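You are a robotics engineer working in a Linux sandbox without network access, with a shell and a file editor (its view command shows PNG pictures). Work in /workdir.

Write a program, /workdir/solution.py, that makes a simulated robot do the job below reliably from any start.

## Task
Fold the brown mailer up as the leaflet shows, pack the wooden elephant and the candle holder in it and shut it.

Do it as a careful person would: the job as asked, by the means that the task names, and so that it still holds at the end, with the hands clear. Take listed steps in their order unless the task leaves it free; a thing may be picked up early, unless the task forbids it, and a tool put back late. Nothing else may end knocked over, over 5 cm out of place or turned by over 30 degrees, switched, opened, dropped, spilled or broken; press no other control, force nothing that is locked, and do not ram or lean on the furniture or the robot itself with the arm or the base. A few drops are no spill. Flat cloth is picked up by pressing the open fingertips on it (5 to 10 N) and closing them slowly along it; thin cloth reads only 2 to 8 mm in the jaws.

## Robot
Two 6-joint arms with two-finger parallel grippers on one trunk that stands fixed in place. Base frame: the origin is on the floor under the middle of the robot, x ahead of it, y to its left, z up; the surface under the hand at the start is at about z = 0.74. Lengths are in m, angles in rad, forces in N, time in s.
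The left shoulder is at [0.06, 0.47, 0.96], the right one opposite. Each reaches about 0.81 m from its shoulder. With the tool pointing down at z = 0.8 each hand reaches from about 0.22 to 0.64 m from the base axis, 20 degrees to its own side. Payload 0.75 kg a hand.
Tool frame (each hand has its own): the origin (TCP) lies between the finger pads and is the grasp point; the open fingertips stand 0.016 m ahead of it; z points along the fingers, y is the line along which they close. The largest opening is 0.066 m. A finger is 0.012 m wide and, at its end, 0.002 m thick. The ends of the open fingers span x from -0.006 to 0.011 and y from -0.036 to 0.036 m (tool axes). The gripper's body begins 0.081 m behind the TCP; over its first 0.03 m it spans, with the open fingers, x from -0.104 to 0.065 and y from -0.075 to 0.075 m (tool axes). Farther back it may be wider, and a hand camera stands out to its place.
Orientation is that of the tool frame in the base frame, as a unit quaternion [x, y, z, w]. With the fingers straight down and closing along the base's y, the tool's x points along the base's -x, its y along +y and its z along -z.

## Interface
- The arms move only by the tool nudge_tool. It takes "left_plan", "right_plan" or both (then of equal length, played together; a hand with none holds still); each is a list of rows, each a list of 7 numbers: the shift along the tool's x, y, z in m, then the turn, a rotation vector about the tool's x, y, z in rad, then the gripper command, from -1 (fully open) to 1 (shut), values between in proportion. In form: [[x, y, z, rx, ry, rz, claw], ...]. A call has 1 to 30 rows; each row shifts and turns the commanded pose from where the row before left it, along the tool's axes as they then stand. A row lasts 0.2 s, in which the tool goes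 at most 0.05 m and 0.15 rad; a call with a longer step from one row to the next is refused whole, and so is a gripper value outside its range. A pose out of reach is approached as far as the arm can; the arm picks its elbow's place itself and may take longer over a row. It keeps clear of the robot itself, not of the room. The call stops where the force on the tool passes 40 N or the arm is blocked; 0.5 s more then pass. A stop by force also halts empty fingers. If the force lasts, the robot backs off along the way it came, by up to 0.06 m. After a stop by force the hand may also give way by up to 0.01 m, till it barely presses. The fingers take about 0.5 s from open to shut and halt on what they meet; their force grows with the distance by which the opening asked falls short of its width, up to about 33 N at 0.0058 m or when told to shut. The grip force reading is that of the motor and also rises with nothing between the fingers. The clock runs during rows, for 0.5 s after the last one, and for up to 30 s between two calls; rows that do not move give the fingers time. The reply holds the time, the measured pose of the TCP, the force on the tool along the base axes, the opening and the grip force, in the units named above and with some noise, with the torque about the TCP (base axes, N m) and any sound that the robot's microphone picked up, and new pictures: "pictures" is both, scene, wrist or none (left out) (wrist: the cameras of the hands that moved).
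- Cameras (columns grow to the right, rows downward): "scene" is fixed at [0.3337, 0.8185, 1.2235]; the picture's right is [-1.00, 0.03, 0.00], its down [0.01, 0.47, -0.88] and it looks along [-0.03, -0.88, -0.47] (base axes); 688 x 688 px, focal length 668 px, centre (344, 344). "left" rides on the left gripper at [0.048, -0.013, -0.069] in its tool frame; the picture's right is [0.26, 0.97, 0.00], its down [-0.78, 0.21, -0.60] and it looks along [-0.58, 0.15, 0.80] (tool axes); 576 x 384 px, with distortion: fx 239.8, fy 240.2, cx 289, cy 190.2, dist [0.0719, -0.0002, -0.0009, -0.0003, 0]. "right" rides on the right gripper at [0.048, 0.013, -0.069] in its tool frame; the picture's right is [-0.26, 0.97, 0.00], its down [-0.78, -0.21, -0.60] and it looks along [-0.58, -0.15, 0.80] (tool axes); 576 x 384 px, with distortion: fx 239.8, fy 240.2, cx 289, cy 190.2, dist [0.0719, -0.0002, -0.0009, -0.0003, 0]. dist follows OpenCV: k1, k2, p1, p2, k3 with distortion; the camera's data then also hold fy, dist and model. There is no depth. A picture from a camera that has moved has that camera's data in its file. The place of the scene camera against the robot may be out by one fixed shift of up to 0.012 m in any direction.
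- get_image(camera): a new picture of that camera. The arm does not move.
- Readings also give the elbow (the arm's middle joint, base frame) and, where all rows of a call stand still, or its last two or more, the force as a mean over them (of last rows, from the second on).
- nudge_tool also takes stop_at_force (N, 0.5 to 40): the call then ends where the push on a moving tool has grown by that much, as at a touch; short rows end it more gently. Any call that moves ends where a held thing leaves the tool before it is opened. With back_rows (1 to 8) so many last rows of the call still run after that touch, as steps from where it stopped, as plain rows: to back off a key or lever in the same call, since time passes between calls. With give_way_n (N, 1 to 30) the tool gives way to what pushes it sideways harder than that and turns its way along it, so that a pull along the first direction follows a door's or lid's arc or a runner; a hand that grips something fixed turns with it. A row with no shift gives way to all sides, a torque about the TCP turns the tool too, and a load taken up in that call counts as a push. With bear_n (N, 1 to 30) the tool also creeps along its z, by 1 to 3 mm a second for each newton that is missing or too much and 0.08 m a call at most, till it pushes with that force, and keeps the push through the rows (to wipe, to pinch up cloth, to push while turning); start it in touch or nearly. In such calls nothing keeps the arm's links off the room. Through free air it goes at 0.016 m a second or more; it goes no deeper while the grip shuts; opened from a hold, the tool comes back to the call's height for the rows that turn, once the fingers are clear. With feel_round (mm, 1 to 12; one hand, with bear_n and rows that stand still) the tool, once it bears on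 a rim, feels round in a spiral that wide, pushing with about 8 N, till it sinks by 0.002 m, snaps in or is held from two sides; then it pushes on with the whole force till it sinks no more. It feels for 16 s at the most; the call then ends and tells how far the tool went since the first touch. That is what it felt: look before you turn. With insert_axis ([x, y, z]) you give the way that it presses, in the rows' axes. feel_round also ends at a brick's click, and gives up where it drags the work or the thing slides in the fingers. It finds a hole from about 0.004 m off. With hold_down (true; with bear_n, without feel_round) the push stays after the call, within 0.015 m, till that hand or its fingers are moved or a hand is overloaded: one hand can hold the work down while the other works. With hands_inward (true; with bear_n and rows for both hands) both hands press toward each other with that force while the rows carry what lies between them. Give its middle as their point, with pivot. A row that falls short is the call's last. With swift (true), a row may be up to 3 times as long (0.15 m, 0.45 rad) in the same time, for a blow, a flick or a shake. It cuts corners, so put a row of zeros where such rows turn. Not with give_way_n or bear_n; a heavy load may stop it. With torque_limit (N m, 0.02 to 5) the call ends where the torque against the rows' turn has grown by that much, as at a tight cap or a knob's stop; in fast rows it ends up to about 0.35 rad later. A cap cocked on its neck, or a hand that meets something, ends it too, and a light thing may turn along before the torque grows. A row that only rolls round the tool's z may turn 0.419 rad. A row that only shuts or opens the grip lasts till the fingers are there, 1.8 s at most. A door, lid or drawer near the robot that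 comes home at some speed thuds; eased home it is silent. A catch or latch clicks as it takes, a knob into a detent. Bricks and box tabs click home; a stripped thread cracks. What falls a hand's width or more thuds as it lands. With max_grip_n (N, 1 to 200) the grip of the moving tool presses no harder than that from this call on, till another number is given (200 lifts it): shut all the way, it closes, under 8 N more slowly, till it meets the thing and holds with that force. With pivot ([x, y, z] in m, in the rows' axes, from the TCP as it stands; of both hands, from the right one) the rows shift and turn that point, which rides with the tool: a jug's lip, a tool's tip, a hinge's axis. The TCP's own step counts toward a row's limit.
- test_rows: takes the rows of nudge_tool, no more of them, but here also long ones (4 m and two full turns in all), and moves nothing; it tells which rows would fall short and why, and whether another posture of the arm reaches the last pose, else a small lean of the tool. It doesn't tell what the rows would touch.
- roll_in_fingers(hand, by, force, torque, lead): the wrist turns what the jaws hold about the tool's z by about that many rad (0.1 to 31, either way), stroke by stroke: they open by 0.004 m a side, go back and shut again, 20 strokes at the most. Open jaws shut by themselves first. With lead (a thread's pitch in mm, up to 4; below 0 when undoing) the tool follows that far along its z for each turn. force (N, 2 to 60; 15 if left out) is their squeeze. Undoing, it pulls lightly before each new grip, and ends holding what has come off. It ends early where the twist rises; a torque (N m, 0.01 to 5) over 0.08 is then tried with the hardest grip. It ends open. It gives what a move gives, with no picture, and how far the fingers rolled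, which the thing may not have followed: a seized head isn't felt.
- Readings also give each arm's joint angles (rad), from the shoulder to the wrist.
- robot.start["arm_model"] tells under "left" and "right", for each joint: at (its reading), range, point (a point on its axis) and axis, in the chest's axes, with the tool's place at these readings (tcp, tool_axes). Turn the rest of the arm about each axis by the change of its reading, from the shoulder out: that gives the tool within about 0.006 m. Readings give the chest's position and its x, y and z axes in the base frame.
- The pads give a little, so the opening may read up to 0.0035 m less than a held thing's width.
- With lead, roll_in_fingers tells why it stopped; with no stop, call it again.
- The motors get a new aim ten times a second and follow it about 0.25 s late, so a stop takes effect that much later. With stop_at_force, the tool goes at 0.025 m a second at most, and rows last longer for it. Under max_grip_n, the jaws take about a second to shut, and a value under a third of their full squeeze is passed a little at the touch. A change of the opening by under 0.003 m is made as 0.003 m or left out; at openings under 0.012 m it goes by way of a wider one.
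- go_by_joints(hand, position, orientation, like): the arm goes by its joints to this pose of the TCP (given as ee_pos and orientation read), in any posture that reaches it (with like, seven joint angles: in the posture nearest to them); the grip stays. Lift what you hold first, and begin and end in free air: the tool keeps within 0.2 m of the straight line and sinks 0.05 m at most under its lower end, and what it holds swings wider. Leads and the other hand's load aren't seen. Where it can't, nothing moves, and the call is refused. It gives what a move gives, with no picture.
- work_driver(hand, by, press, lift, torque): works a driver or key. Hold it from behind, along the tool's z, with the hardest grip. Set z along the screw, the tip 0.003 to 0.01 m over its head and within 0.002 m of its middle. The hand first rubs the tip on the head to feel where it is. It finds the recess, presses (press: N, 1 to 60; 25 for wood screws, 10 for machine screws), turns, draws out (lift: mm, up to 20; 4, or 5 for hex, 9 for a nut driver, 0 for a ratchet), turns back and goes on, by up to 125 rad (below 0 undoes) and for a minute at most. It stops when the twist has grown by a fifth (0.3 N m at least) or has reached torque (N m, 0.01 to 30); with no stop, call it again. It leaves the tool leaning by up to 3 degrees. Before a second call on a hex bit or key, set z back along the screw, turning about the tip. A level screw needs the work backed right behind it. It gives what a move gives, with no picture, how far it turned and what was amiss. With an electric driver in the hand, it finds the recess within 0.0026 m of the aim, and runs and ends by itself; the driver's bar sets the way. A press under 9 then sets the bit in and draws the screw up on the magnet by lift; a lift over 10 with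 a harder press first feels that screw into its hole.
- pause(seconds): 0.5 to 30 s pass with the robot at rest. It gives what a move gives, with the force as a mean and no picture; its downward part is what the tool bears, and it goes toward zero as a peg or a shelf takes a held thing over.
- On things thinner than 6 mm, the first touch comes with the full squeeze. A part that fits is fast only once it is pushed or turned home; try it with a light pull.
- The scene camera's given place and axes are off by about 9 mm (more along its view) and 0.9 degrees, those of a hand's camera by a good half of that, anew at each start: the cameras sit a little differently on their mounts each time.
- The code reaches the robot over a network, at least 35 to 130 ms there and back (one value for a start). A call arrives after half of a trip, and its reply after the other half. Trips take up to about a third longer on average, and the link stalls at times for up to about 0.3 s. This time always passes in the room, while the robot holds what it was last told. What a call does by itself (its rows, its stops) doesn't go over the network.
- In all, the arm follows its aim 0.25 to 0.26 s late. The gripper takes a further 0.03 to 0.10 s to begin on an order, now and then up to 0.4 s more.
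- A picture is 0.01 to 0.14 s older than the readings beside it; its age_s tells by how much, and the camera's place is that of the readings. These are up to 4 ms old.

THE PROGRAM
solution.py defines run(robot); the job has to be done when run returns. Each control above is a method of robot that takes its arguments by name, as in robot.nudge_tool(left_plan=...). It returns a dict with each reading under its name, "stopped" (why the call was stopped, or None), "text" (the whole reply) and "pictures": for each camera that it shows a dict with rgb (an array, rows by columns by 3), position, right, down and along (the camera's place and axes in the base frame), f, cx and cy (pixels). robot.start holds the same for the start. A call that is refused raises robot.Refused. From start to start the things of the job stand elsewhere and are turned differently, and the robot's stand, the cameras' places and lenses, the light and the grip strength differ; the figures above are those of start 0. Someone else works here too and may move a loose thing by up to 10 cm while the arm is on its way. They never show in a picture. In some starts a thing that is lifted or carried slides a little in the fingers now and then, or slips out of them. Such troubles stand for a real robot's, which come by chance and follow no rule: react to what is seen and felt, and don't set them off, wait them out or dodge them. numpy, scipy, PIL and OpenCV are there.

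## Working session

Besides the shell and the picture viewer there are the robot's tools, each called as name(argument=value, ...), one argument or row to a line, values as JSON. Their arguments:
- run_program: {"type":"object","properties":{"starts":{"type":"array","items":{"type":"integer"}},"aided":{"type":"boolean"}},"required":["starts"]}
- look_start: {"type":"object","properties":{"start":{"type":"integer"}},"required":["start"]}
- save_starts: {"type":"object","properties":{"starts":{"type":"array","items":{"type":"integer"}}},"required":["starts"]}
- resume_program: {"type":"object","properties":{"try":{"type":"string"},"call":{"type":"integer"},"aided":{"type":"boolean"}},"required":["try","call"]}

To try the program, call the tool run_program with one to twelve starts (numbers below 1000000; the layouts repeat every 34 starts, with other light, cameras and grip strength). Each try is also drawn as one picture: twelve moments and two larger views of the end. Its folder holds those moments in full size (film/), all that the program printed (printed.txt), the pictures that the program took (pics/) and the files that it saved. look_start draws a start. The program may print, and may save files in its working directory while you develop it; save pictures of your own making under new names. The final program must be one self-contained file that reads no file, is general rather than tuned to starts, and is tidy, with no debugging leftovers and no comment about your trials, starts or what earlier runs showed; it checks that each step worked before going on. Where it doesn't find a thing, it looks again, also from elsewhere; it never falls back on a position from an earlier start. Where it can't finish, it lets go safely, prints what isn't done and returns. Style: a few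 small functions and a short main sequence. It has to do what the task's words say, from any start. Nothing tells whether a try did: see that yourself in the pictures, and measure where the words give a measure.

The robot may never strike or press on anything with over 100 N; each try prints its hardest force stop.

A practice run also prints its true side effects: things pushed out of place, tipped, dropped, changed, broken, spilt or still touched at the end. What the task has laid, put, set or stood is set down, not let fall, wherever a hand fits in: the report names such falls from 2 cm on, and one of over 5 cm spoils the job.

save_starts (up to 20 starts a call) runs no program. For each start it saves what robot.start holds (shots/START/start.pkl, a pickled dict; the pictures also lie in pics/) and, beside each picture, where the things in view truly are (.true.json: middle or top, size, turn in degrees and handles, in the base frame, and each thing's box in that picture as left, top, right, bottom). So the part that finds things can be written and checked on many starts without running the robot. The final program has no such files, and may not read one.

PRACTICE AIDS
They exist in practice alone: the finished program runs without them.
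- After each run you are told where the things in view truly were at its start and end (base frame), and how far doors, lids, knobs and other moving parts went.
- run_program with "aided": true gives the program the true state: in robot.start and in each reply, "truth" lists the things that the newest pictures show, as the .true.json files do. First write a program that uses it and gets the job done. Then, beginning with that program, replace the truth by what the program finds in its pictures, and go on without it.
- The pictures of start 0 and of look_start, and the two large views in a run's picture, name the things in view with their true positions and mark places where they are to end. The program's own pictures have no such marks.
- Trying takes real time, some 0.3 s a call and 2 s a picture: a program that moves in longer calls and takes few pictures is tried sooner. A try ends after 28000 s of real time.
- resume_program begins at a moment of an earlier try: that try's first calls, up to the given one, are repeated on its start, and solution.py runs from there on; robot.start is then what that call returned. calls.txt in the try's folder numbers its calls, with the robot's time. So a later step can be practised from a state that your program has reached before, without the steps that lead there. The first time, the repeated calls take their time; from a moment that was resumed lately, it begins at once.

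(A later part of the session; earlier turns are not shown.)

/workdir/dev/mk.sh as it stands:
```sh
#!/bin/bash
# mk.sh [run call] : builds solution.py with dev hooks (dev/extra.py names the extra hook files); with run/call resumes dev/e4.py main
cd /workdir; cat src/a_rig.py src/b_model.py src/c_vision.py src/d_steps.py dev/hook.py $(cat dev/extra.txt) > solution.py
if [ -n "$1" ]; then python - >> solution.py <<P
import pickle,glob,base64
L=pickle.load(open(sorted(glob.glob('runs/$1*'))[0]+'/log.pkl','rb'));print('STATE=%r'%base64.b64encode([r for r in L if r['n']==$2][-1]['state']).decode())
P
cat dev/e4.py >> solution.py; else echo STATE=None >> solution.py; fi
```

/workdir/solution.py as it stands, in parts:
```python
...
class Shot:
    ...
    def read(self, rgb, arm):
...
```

```bash
cd /workdir && cat src/b_model.py src/c_vision.py; sed -n 330,378p src/d_steps.py
```

```text
# ---------------------------------------------------------------- the mailer's shape

Panel = namedtuple('Panel', 'parent hinge out outline')  # a point of its hinge, and the direction away from that
FRONT, BACK, LID, TUCK = 'front wall', 'back wall', 'lid', 'tuck flap'
FRONT_EAR, BACK_EAR, WING = 'front ear', 'back ear', 'lid wing'
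OUTER, TOP, INNER = 'outer wall', 'wall top', 'inner wall'


def part(side, kind):
    return f'{NAME[side]} {kind}'


def cut_blank():
    """The panels of the flat blank, each after the one that it hangs on; outlines run clockwise."""
    def whole(half):
        return np.array(half + [(u, -v) for u, v in half[::-1]], float)

    front = [(-111, 0), (-113, 7), (-120, 11), (-120, 90), (-59, 90)]
    tuck = [(234.6, 77), (266, 77), (281.5, 72.5), (288, 62), (290, 52)]
    panels = {'floor': Panel(None, None, None, whole([(-59, 93.3), (59, 93.3)])),
              FRONT: Panel('floor', (-59, 0), (-1, 0), whole(front)),
              BACK: Panel('floor', (59, 0), (1, 0), whole([(59, 90), (120, 90)])),
              LID: Panel(BACK, (120, 0), (1, 0), whole([(120, 82), (234.6, 82)])),
              TUCK: Panel(LID, (234.6, 0), (1, 0), whole(tuck))}
    ear = [(62, 90), (62, 144), (101, 144), (116, 120), (118.5, 90)]
    wing = [(122.5, 82), (122.5, 86), (128.5, 100), (141, 114), (156, 126), (170, 133), (210, 133), (228, 82)]
    for side in NAME:
        for kind, parent, outline in (
                (FRONT_EAR, FRONT, [(-u, v) for u, v in ear[::-1]]), (BACK_EAR, BACK, ear), (WING, LID, wing),
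                (OUTER, 'floor', [(-60, 93.3), (-60, 154.3), (60, 154.3), (60, 93.3)]),
                (TOP, part(side, OUTER), [(-58, 154.3), (-58, 161.1), (58, 161.1), (58, 154.3)]),
                (INNER, part(side, TOP), [(-57, 161.1), (-53, 220.5), (53, 220.5), (57, 161.1)])):
            outline = np.array(outline[::side], float) * [1, side]
            panels[part(side, kind)] = Panel(parent, (0, outline[0, 1]), (0, side), outline)
    return panels


PANELS = cut_blank()


def folded(fold):
    """For each panel, the turn and shift that take it from the flat blank's middle plane to its place."""
    places = {'floor': (np.eye(3), 1.5 * UP)}
    for name, panel in list(PANELS.items())[1:]:
        R, t = places[panel.parent]
        hinge = np.array([*panel.hinge, 0.])
        Q = turn_by(np.array([panel.out[1], -panel.out[0], 0]) * rad(fold.get(name, 0)))
        places[name] = R @ Q, t + R @ (hinge - Q @ hinge)
    return places


def on_panel(fold, name, point):
    R, t = folded(fold)[name]
    return R @ point + t


# ---------------------------------------------------------------- pictures

def steadied(history, value):
    """Note the value, and give it back kept near the median of its kind."""
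    history.append(value)
    return median_low(history) + np.clip(value - median_low(history), -0.01, 0.01)


def redness(log, clipped, lit, arm):
    """How much redder than the table each pixel is; where its red is clipped, its yellowness stands in."""
    red, yellow = log[..., 0] - log[..., 1], log[..., 1] - log[..., 2]
    surplus = steadied(arm.surpluses, np.median(np.r_[(yellow - red)[lit & ~clipped[..., 0]], 0.09]))
    red = np.where(clipped[..., 0], np.maximum(red, yellow - surplus), red)
    counts, levels = np.histogram(red[lit & ~clipped[..., 1]], 100, (-0.15, 0.35))
    counts = np.sqrt(np.convolve(counts, np.hanning(9), 'same'))
    card = 1.25 if clipped[lit, 1].mean() > 0.05 else 0.75  # a lone peak is the card's only if the table is washed out
    return red - steadied(arm.tints, levels[np.argmax(counts[:-14] + card * counts[14:])])


class Shot:
    """A picture in which card is told from the table by its redness, with its camera's place and axes."""

    def __init__(self, g, side):
        arm, lens = g.arm[side], g.reply['pictures'][NAME[side]]
        p, R = arm.read_pose(g.reply)
        axes = Rotation.from_matrix(np.column_stack([lens[k] for k in ('right', 'down', 'along')])).as_matrix()
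        self.side, self.q, self.eye = side, arm.read_joints(g.reply), (R.T @ (lens['position'] - p), R.T @ axes)
        fx, fy = lens['f'], lens.get('fy', lens['f'])
        self.K = np.array([[fx, 0, lens['cx'] - 0.5], [0, fy, lens['cy'] - 0.5], [0, 0, 1]])
        self.mount_on(arm.errors())
        self.read(cv2.undistort(lens['rgb'], self.K, np.array(lens.get('dist', np.zeros(5)), float)), arm)

    def mount_on(self, errors):
        offset, seat, mount = errors.reshape(3, 6)
        p, R = true_pose(self.side, self.q + offset, seat)
        self.C, self.R = p + R @ (self.eye[0] + mount[:3]), R @ turn_by(mount[3:]) @ self.eye[1]

    def read(self, rgb, arm):
        rgb = cv2.GaussianBlur(rgb.astype('f4'), (0, 0), 0.8)
        log = np.log(rgb + 4)
        pixels = np.dstack(np.mgrid[:rgb.shape[0], :rgb.shape[1]][::-1])
        x, y = np.moveaxis(self.cast(pixels, 0), 2, 0)
        self.on_table = (x > 0.1) & (x < 0.6) & (abs(y) < 0.7)
        middle = self.on_table & (x > 0.2) & (x < 0.52)
        middle = middle if middle.sum() > 2000 else np.ones_like(middle)
        self.light = log[..., 1] - np.percentile(log[..., 1][middle], 90)
        self.red = redness(log, rgb > 245, middle & (self.light > -0.6), arm)
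        self.teal = log[..., 1:].min(2) - log[..., 0] > 0.15
        excess = self.red - np.clip(0.025 - 0.058 * self.light, 0.035, 0.085)  # the table, too, is redder in shade
        known = (self.light > np.where(excess > 0, -1.6, -0.85)) & ~self.teal
        known = cv2.morphologyEx(known.astype('u1'), cv2.MORPH_OPEN, np.ones((3, 3)))
        known = cv2.morphologyEx(known, cv2.MORPH_CLOSE, np.ones((5, 5)))
        self.known = cv2.erode(known, np.ones((5, 5)), borderValue=0)
        self.card = np.clip(excess / 0.025, -1, 1) * self.known
        self.small = cv2.resize(self.card.astype('f4'), None, fx=0.5, fy=0.5, interpolation=cv2.INTER_AREA)

    def project(self, points):
        seen = (points - self.C) @ self.R @ self.K.T
        return seen[..., :2] / np.maximum(seen[..., 2:], 0.02)

    def cast(self, pixels, height):
        """Where the rays of these pixels come down to that height (mm) over the table."""
        rays = (pixels - self.K[:2, 2]) / self.K.diagonal()[:2] @ self.R.T[:2] + self.R[:, 2]
        return self.C[:2] + rays[..., :2] * (TABLE + height / 1000 - self.C[2]) / np.minimum(rays[..., 2:], -1e-3)


def sample(image, pixels):
    return map_coordinates(image, [pixels[..., 1], pixels[..., 0]], order=1, output=float)


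def shoot(g, side):
    g.wait(0.5)
    g.call('get_image', camera=NAME[side])
    return Shot(g, side)


def shoot_from(g, side, *views):
    """Pictures of a hand's camera from these places (x, y, height in mm), with the tool's heading and tilt."""
    shots = []
    for x, y, height, heading, tilt in views:
        R = lean(heading * side, tilt)
        way = Way(np.array([x, y * side, height]) / 1000 + TABLE * UP + R @ [-0.048, 0, 0.069], R, OPEN, None)
        if shots:
            g.jump(side, g.arm[side].posture(way, 1))
        else:
            g.travel(side, way, 1)
        shots.append(shoot(g, side))
    g.park(side)
    return shots


# ---------------------------------------------------------------- fitting the mailer to pictures

HINGES = list(PANELS)[1:]
MOST = {LID: 93, part(LEFT, OUTER): 93, part(RIGHT, OUTER): 93}  # where other panels stop them
ARM_ERRORS = np.array([25, 15, 15, 40, 40, 40, 6, 6, 6, 15, 15, 0, 4, 4, 4, 7, 7, 7]) / 1000  # their likely sizes
SHOT_ERRORS = np.array([0.6, 0.6, 0.6, 2, 2, 2]) / 1000


def trace_rims():
    """Points along every panel's outline with their outward normals, and the half planes of each panel's hull."""
    rims, hulls = [], np.tile([0, 0, -1e3], (len(PANELS), 12, 1))
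    for i, panel in enumerate(PANELS.values()):
        for a, b in zip(panel.outline, np.roll(panel.outline, -1, 0)):
            length = np.linalg.norm(b - a)
            d = (b - a) / max(length, 1e-6)
            rims += [(*(a + d * t), -d[1], d[0], i) for t in np.arange(3, length - 2, 4)]
        planes = np.unique(ConvexHull(panel.outline).equations, axis=0)
        hulls[i, :len(planes)] = planes
    rims = np.array(rims)
    return np.c_[rims[:, :2], 0 * rims[:, 0]], np.c_[rims[:, 2:4], 0 * rims[:, 0]], rims[:, 4].astype(int), hulls


RIM, RIM_OUT, RIM_PANEL, HULLS = trace_rims()


def posed(box, places):
    """The axes and the origin of each panel in the base frame."""
    R, t = (np.array(x) for x in zip(*places.values()))
    return rz(box[2]) @ R, t @ rz(box[2]).T / 1000 + [box[0], box[1], TABLE]


def carried(pose, panel, points):
    return np.einsum('nij,nj->ni', pose[0][panel], points) / 1000 + pose[1][panel]


def edges(shot, pose, chosen=slice(None)):
    """The rim points that show: panel, place on it, pixel, outward direction there, and whether card lies behind."""
    R, t = pose
    panel, rim, out = RIM_PANEL[chosen], RIM[chosen], RIM_OUT[chosen]
    eye = np.einsum('pji,pj->pi', R, shot.C - t) * 1000
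    across = np.cross(np.cross(UP, out), eye[panel] - rim)
    across *= (np.sign((across * out).sum(1)) / (np.linalg.norm(across, axis=1) + 1e-9))[:, None]
    rim = rim + 1.5 * np.sign(across[:, 2:]) * UP
    beyond = carried(pose, panel, rim + 2.5 * across)
    rays = (beyond - shot.C) @ R * 1000
    share = -eye[:, 2:] / (rays[..., 2] + 1e-9)
    hits = eye[:, None, :2] + share[..., None] * rays[..., :2]
    hit = ((hits @ HULLS[..., :2].transpose(0, 2, 1) + HULLS[:, None, :, 2]).max(2) < 1) & (share > 0)
    depth = np.where(hit, (share - 1) * np.linalg.norm(rays[0], axis=1), np.inf).min(0)
    pixel = shot.project(carried(pose, panel, rim))
    normal = shot.project(beyond) - pixel
    normal /= np.linalg.norm(normal, axis=1, keepdims=True) + 1e-9
    shows = (depth > 10) & (sample(shot.known, pixel) > 0.5) & ((beyond - shot.C) @ shot.R[:, 2] > 0.03)
    return panel[shows], rim[shows], pixel[shows], normal[shows], np.isfinite(depth[shows])


def edge_strength(shot, pixel, normal, inner, steps):
    """How much each step (pixels) outward from each point looks like the card's edge, from 0 to about 1."""
    def profile(image, shift):
        return sample(image, pixel[:, None] + (steps + shift)[:, None] * normal[:, None])

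    shade = np.tanh(np.abs(profile(shot.light, -1) - profile(shot.light, 1)) / 0.25)
    colour = (profile(shot.card, -1.5) - profile(shot.card, 1.5)) / 2
    return np.where(inner[:, None], shade, colour) * (profile(shot.known, -2) * profile(shot.known, 2) > 0.9)


def cover(shots, pose):
    """Card pixels less table pixels within the mailer's outline."""
    corners = [panel.outline @ R.T[:2] / 1000 + t for panel, R, t in zip(PANELS.values(), *pose)]
    cuts, corners, total = np.cumsum([len(c) for c in corners])[:-1], np.vstack(corners), 0
    for shot in shots:
        mask = np.zeros(shot.small.shape, 'u1')
        for outline in np.split(((shot.project(corners) - 0.5) * 8).astype('i4'), cuts):
            cv2.fillPoly(mask, [outline], 1, shift=4)
        total += 4 * cv2.sumElems(cv2.copyTo(shot.small, mask))[0]
    return total


def match(shots, box, fold):
    pose = posed(box, folded(fold))
    total = cover(shots, pose)
    for shot in shots:
        _, _, pixel, normal, inner = edges(shot, pose)
        total += 10 * (edge_strength(shot, pixel, normal, inner, np.arange(-2, 2.1)).max(1) - 0.4).sum()
    return total


def shift_to_fit(shots, box, fold, size):
    """Step the mailer's pose, in ever smaller steps from that size (m), to where it covers the most card."""
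    places = folded(fold)
    best = cover(shots, posed(box, places))
    while size > 0.001:
        tries = box + np.vstack([np.eye(3), -np.eye(3)]) * size * [1, 1, 6]
        scores = [cover(shots, posed(b, places)) for b in tries]
        if max(scores) > best:
            box, best = tries[np.argmax(scores)], max(scores)
        else:
            size /= 2
    return box


def scan_table(shots, fold):
    """The mailer's pose, wherever it lies before the robot."""
    places = folded(fold)
    grid = np.mgrid[0.18:0.5:0.04, -0.24:0.25:0.04, -1:1.1:0.25].reshape(3, -1).T
    best = grid[np.argsort([cover(shots, posed(box, places)) for box in grid])[-5:]]
    return max((shift_to_fit(shots, box, fold, 0.02) for box in best), key=lambda box: cover(shots, posed(box, places)))


def scan_hinges(shots, box, fold, hinges, cost=1):
    """Swing each of these hinges in turn to where it matches best, at that cost for each degree."""
    fold = dict(fold)
    for span, step in (170, 6), (12, 2):
        box = shift_to_fit(shots, box, fold, 0.004)
        for hinge in hinges:
            now = fold[hinge]
            swings = np.arange(-span // step, span // step + 1) * step
            tries = [a for a in now + swings if -45 < a < MOST.get(hinge, 135)]
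            fold[hinge] = max(tries, key=lambda a: match(shots, box, {**fold, hinge: a}) - cost * abs(a - now))
    return box, fold


def edge_errors(shot, state, reach, free):
    """How far (pixels) the edges lie from where the state puts them, with weights, and its change with the state."""
    def pose_at(z):
        shot.mount_on(z[-18:])
        return posed(z[:3], folded(dict(zip(HINGES, z[3:]))))

    panel, rim, pixel, normal, inner = edges(shot, pose_at(state))
    steps = np.arange(-reach, reach + 0.01, 0.25)
    strength = edge_strength(shot, pixel, normal, inner, steps)
    strength = np.maximum(strength - 0.8 * strength.max(1, keepdims=True), 0) * (strength > 0.35)
    found = strength.any(1)
    strength *= np.abs(steps - steps[strength.argmax(1)][:, None]) < 3
    errors = strength @ steps / (strength.sum(1) + 1e-9)
    weights = found * np.where(inner, 0.1, 0.5) / (1 + (errors / max(1, reach / 3)) ** 2)
    slopes = np.zeros((len(pixel), len(state)))
    for i in np.flatnonzero(free):
        pose = pose_at(state + 1e-5 * np.eye(len(state))[i])
        slopes[:, i] = ((shot.project(carried(pose, panel, rim)) - pixel) * normal).sum(1) / 1e-5
    pose_at(state)
    return errors, weights, slopes, (found & (abs(errors) < 2))[~inner]


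def fit_edges(g, shots, hinge_slack, arm_slack=0, reaches=(10, 8, 6, 4, 3, 3)):
    """Fit pose, hinges and, if they are given slack, the arms' errors to the edges; gives the share of edges found."""
    x = np.r_[g.box, [g.fold[h] for h in HINGES], g.arm[LEFT].errors(), g.arm[RIGHT].errors(), np.zeros(6 * len(shots))]
    slack = np.r_[0.03, 0.03, 0.2, hinge_slack, np.tile(arm_slack * ARM_ERRORS, 2), np.tile(SHOT_ERRORS, len(shots))]
    unit, shared = np.eye(len(x)), 3 + len(HINGES)
    likely = np.r_[x[:shared], np.zeros(len(x) - shared)]
    for reach in reaches:
        A, b, found = unit.copy(), np.divide(likely - x, slack, out=0 * x, where=slack > 0), []
        for i, shot in enumerate(shots):
            own = np.vstack([unit[:shared], unit[shared + 18 * (shot.side == RIGHT):][:18]])
            own[-6:] += unit[shared + 36 + 6 * i:][:6]
            errors, weights, slopes, near = edge_errors(shot, own @ x, reach, own @ slack)
            J = slopes @ own * slack
            A, b = A + J.T * weights @ J, b + J.T * weights @ errors
            found += near.tolist()
        x += slack * np.linalg.solve(A, b)
    g.box, g.fold = x[:3], dict(zip(HINGES, x[3:shared]))
    if arm_slack:
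        for side, errors in zip(NAME, x[shared:shared + 36].reshape(2, 18)):
            g.arm[side].recalibrate(errors)
    return sum(found) / max(len(found), 60)


def fit_hinges(g, moved):
    return fit_edges(g, g.shots, [0 if hinge in g.locked else 10 if hinge in moved else 1.5 for hinge in HINGES])


def fit_expected(g, box, fold, expected):
    """Find the mailer near that pose, whether or not the hinges have moved as expected."""
    folds = [fold, {**fold, **expected}][:1 + bool(expected)]
    states = [scan_hinges(g.shots, box, fold, expected) for fold in folds]
    g.box, g.fold = max(states, key=lambda state: match(g.shots, *state))
    return fit_hinges(g, expected)


def fit_others(g, expected):
    """Find the flaps that have been moved unawares."""
    fold = g.fold
    flaps = [hinge for hinge in HINGES
             if hinge not in g.locked and (hinge in expected or not hinge.endswith((TOP, INNER)))]
    g.box, g.fold = scan_hinges(g.shots, g.box, fold, flaps, 3)
    return fit_hinges(g, [hinge for hinge in flaps if hinge in expected or g.fold[hinge] != fold[hinge]])


def look(g, expected=None):
    """Update the mailer's pose and hinge angles from fresh pictures, and take more where they don't agree with it."""
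    free, x = [side for side in NAME if side != g.holder], np.clip(1000 * g.box[0] + 15, 300, 390)
    beside, before = (x, 195, 290, -92, 3), (250, 150, 320, -48, 3)
    high, low = (300, 240, 400, -75, 8), (x - 30, 260, 170, -85, 22)
    expected = {hinge: angle for hinge, angle in (expected or {}).items() if hinge not in g.locked}
    box, fold, g.shots = g.box, g.fold, []
    first = (beside, low) if expected.get(LID, 0) > 80 else (beside, before)[:3 - len(free)]
    for views, enough in (first, 0.72), ((high, before), 0.6):
        for side in free:
            g.shots += shoot_from(g, side, *views)
        found = fit_expected(g, box, fold, expected)
        if found < 0.6:
            found = fit_expected(g, scan_table(g.shots[-3:], {**fold, **expected}), fold, expected)
        if found < 0.8:
            found = fit_others(g, expected)
        if found > enough:
            return
    raise Unfinished('find the mailer')


def survey(g):
    """Find the flat blank, and learn from its outline how far each hand truly is from where it is read."""
    views = ((330, 110, 300, -95, 8), (330, 200, 290, -92, 3), (250, 150, 320, -48, 3), (290, 80, 230, -10, -20),
             (270, 60, 190, -50, -15), (300, 200, 170, -90, 30), (380, 60, 220, -130, 0), (290, 20, 170, -55, 10),
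             (380, 170, 190, -125, 30), (290, 190, 190, -55, 32))
    g.park(LEFT, RIGHT)
    for _ in range(3):
        shots = shoot_from(g, LEFT, *views) + shoot_from(g, RIGHT, *views)
        g.box = shift_to_fit(shots, scan_table(shots[:2] + shots[len(views):][:2], g.fold), g.fold, 0.01)
        if fit_edges(g, shots, np.zeros(len(HINGES)), 1, (30, 25, 20, 15, 10, 6, 4, 3, 3)) > 0.75:
            return
        for arm in g.arm.values():
            arm.recalibrate(np.zeros(18))
    raise Unfinished('find the flat mailer')


# ---------------------------------------------------------------- finding the things to pack

# Size and width in the jaws (mm), the turn from the outline's main axis to the body's, and the place (v) in the mailer.
Thing = namedtuple('Thing', 'name size grip skew berth')
HOLDER = Thing('candle holder', (53, 53, 20), (45, 58), 0, -29)
ELEPHANT = Thing('wooden elephant', (86, 52, 17), (18, 56), 12, 35)
THINGS = HOLDER, ELEPHANT


def sight(shot, thing, least=0.5):
    """The thing's middle and heading, if at least that share of it shows, by its colour, over the table."""
    orange = (shot.red > np.clip(0.12 - 0.25 * shot.light, 0.12, 0.27)) & (shot.light + shot.red > -1)  # glare pales it
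    colour = shot.teal & (shot.light > -2.2) if thing is HOLDER else orange
    mask = cv2.morphologyEx((colour & shot.on_table).astype('u1'), cv2.MORPH_OPEN, np.ones((2, 2)), anchor=(0, 0))
    count, labels = cv2.connectedComponents(cv2.dilate(mask, np.ones((7, 7))))
    sizes = np.bincount(labels[mask > 0], minlength=count)
    if sizes.max() < 40:
        return None
    points = shot.cast(np.argwhere((labels == sizes.argmax()) & colour)[:, ::-1], thing.size[2] / 2)
    longest = np.linalg.eigh(np.cov(points.T))[1][:, 1]
    heading = np.degrees(np.arctan2(longest[1], longest[0])) + thing.skew
    axes = rz(rad(heading))[:2, :2]
    low, high = (points @ axes).min(0), (points @ axes).max(0)
    if not least < np.prod((high - low) * 1000 / thing.size[:2]) < 2.2:
        return None
    return axes @ (low + high) / 2, heading


def search(g, thing):
    """Look over the table, beginning on the side where the thing belongs, until it shows."""
    first = np.sign(thing.berth)
    for view in (340, 470, 380, -90, -12), (340, 220, 380, -90, -8), (380, 330, 380, 0, -28), (280, 100, 380, -30, -10):
        for side in first, -first:
            seen = side != g.holder and sight(shoot_from(g, side, view)[0], thing)
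            if seen:
                return seen
    raise Unfinished(f'find the {thing.name}')


def is_inside(g, spot):
    return np.all(np.abs((spot - g.box[:2]) @ rz(g.box[2])[:2, :2]) < [0.05, 0.075])


def is_packed(g, thing):
    return any(seen and is_inside(g, seen[0]) for seen in (sight(shot, thing, 0.2) for shot in g.shots))

    hold_front(g, -side)
    held = g.arm[-side].way
    g.travel(side, beside(g, side, 250, 60, 57))
    g.go(-side, g.shifted(-side, held, (0, 0, 22)))
    g.go(side, *[beside(g, side, v, w, 57) for v, w in ((245, 14), (235, 6), (215, 5), (195, 5))], step=12)
    g.go(-side, g.shifted(-side, held, (0, 0, 0)), held, step=8)
    g.go(side, *map(up, (4, 8, 12, 20, 30, 45, 60, 70, 80, 90)))
    g.go(side, *map(over, (30, 50, 70, 85, 100)), step=8)
    g.wait(4)
    g.go(side, *[beside(g, side, *at) for at in ((70, 100, 60), (120, 110, 65), (185, 80, 70), (215, 90, 70))])
    g.park(side)


def roll_side(g, side):
    """Roll the inner wall over the ears between both fingers, pinch it home and draw its tabs into their slots."""
    def jaws(outer, inner, u=7, swing=28, push=(0, 0, 0)):
        dv, dw = np.subtract(inner, outer)
        return beside(g, side, *outer, np.degrees(np.arctan2(dw, -dv)), min(OPEN, np.hypot(dv, dw)), swing, u, push)

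    def on_ridge(w, force=0):
        return g.way(side, (0, 90, w), lean(-90, 68, -90), push=down(force), tip=(2, 9.5, -3))

    roll = (((97, 40), (75, 96)), ((97, 40), (60, 90)), ((97, 38), (50, 72)), ((97, 30), (43, 52)),
            ((96, 18), (44, 32)), ((96, 11), (52, 18)), ((96, 8), (60, 10)))
    hold_front(g, -side)
    if BACK not in g.locked:
        nudge_back(g)
    g.travel(side, beside(g, side, 215, 90, 70))
    g.go(side, jaws((185, 40), (163, 96), -10, 0), jaws((160, 40), (138, 96), -10, 0))
    g.go(side, *[jaws(*tips, np.interp(i, [3, 6], [-10, 7]), np.interp(i, [1.4, 4.2], [0, 28]))
                 for i, tips in enumerate(roll)], step=10, turn=0.06)
    g.go(side, *[jaws((96, 10), (v, 10), push=(0, (v - 60) * 0.3, 0)) for v in (68, 74, 80)], step=5)
    pinch = jaws((95, 10), (84, 10))._replace(gap=0)
    g.go(side, pinch, hold=5)
    g.go(side, pinch, hold=5, max_grip_n=7)
    g.go(side, *[g.shifted(side, pinch, (0, 0, -d), push=down(2 * d)) for d in (1, 2, 3, 4)], hold=3)
    g.go(side, pinch._replace(gap=23), hold=4)
    g.go(side, g.shifted(side, pinch, (-35, 0, 72), 23), on_ridge(95), on_ridge(72), max_grip_n=200)
    g.go(side, on_ridge(65, 5), on_ridge(65, 10), on_ridge(65, 15), on_ridge(65, 18), hold=2)
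    g.go(side, on_ridge(65), on_ridge(110))
    g.park(side)


# ---------------------------------------------------------------- the things to pack

ASIDE = np.array([0.38, 0.45])  # where a thing waits, on its own side of the table
NEAREST_GRIP = 0.24             # the least x at which the open fingers stay clear of the platform
```

```bash
cd /workdir && cat dev/extra.txt && cat dev/hook.py && dev/mk.sh && python -c "import ast;ast.parse(open('solution.py').read())"
```

```text
dev/vislog.py

# ======== dev hooks
import pickle,sys,time,base64
np.set_printoptions(precision=4,suppress=True,linewidth=200)
OUT=open('out.txt','w');ALL=open('all.txt','w');LOG=[];DATA=[];T0=time.time()
def say(*a): _print(*a,file=OUT,flush=True);_print(*a,file=ALL,flush=True)
_print=print
def print(*a): say('>>',*a);_print(*a)
SHORT={'front wall':'F','back wall':'B','left front ear':'lfe','right front ear':'rfe','left back ear':'lbe','right back ear':'rbe','left outer wall':'lo','left wall top':'lt','left inner wall':'li','right outer wall':'ro','right wall top':'rt','right inner wall':'ri','lid':'lid','left lid wing':'lw','right lid wing':'rw','tuck flap':'tk'}
CENTRE={'front wall':(-89.5,0),'back wall':(89.6,0),'lid':(177.4,0),'tuck flap':(261.8,0)}
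for s_ in NAME:
    for k_,(u_,v_) in {'outer wall':(0,123.9),'wall top':(0,157.8),'inner wall':(0,191.1),'back ear':(88.3,116),'front ear':(-88.4,116),'lid wing':(178.4,104.4)}.items(): CENTRE[part(s_,k_)]=(u_,v_*s_)
def truth(r): return {t['name'].replace('brown mailer ',''):t for t in r.get('truth',[])}
def true_box(T,fold):
    A=[(0,0,0)] if 'brown mailer' in T else [];B=[T['brown mailer']['centre']] if A else []
    for k,c in CENTRE.items():
        ch=[k]
        while PANELS[ch[-1]].parent!='floor': ch.append(PANELS[ch[-1]].parent)
        if all(x in T for x in ch): A.append(on_panel(fold,k,(*c,0))/1000);B.append(T[k]['centre'])
    if len(A)<3: return np.array([*T['brown mailer']['centre'][:2],rad(T['brown mailer']['yaw']+90)])
    A=np.array(A)[:,:2]@[1,1j];B=np.array(B)[:,:2]@[1,1j];a=np.angle(((B-B.mean())*np.conj(A-A.mean())).sum());t=B.mean()-A.mean()*np.exp(1j*a);return np.array([t.real,t.imag,a])
def mine(g,p):
    x,y,a=g.warp;q=rz(a)[:2,:2]@(np.array(p[:2])-[.33,0])+[.33+x,y];return np.r_[q,p[2]+a] if len(p)>2 else q
_call=Rig.call
def call(g,tool,**kw):
    g.n=getattr(g,'n',0)+1;g.reply={k:v for k,v in g.reply.items() if k!='truth'}
    f=sys._getframe(1)
    while f.f_code.co_filename!=call.__code__.co_filename or f.f_code.co_name in('play','move','go','braced','jump','park','travel','grip','wait','shoot','shoot_from','<lambda>'): f=f.f_back
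    tag=f'{f.f_code.co_name}:{f.f_lineno}'
    try: why=_call(g,tool,**kw)
    except g.robot.Refused as e: _print(f'#{g.n} {tag} refused',str(e)[:100],file=ALL);raise
    r=g.reply;o=f'#{g.n} {tag}';big=0
    if tool=='get_image':
        g.seen=getattr(g,'seen',{});g.seen.update(truth(r))
    else:
        for s,a in g.arm.items():
            if a.name+'_plan' in kw:
                e=(true_pose(s,a.read_joints(r)+a.offset,a.seat)[0]-a.way.p)*1000;big=max(big,abs(e).max()*(len(kw[a.name+'_plan'])<30))
                o+=f" |{a.name[0]} e{e.round().astype(int)} F{np.round(r[a.name+'_wrist_force']).astype(int)} w{g.opening(s):.0f}"
        x=[l[:100] for l in r['text'].split('\n') if not l.startswith(('time','left_','right_','chest','left joints','right joints','stop'))]
        T=truth(r);now={SHORT[k]:round(T[k]['now']) for k in SHORT if k in T};old=getattr(g,'told',{});ch={k:v for k,v in now.items() if abs(v-old.get(k,0))>2};g.told=dict(old,**ch)
        o+=' '+why[:110]+' '.join(x)+' || '+' '.join(f'{k}={v}' for k,v in ch.items())
        say(o) if why or x or big>12 else _print(o,file=ALL,flush=True)
    LOG.append(dict(n=g.n,tag=tag,time=r.get('time'),reply={k:v for k,v in r.items() if k not in('pictures','text')}))
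    return why
Rig.call=call
def keep(g,what):
    if LOG: LOG[-1]['state']=pickle.dumps({k:({s:dict(a.__dict__,way=tuple(a.way)) for s,a in v.items()} if k=='arm' else v) for k,v in g.__dict__.items() if k not in('robot','reply','shots','taken')})
def foldline(f,old={}): return ' '.join(f'{SHORT[k]}={v:.0f}' for k,v in f.items() if abs(v-old.get(k,0))>2)
_run=run
def run(robot):
    try:
        if STATE:
            g=Rig(robot);d=pickle.loads(base64.b64decode(STATE))
            for s,a in d.pop('arm').items(): g.arm[s].__dict__.update(a,way=Way(*a['way']))
            g.__dict__.update(d);main(g)
        else: _run(robot)
    except Exception as e:
        import traceback; say(repr(e),[f.name+':'+str(f.lineno) for f in traceback.extract_tb(e.__traceback__)])
    say('real time %.0f'%(time.time()-T0),'sim',[r['time'] for r in LOG if r['time']][-1:]);pickle.dump(LOG,open('log.pkl','wb'));pickle.dump(DATA,open('data.pkl','wb'))
```

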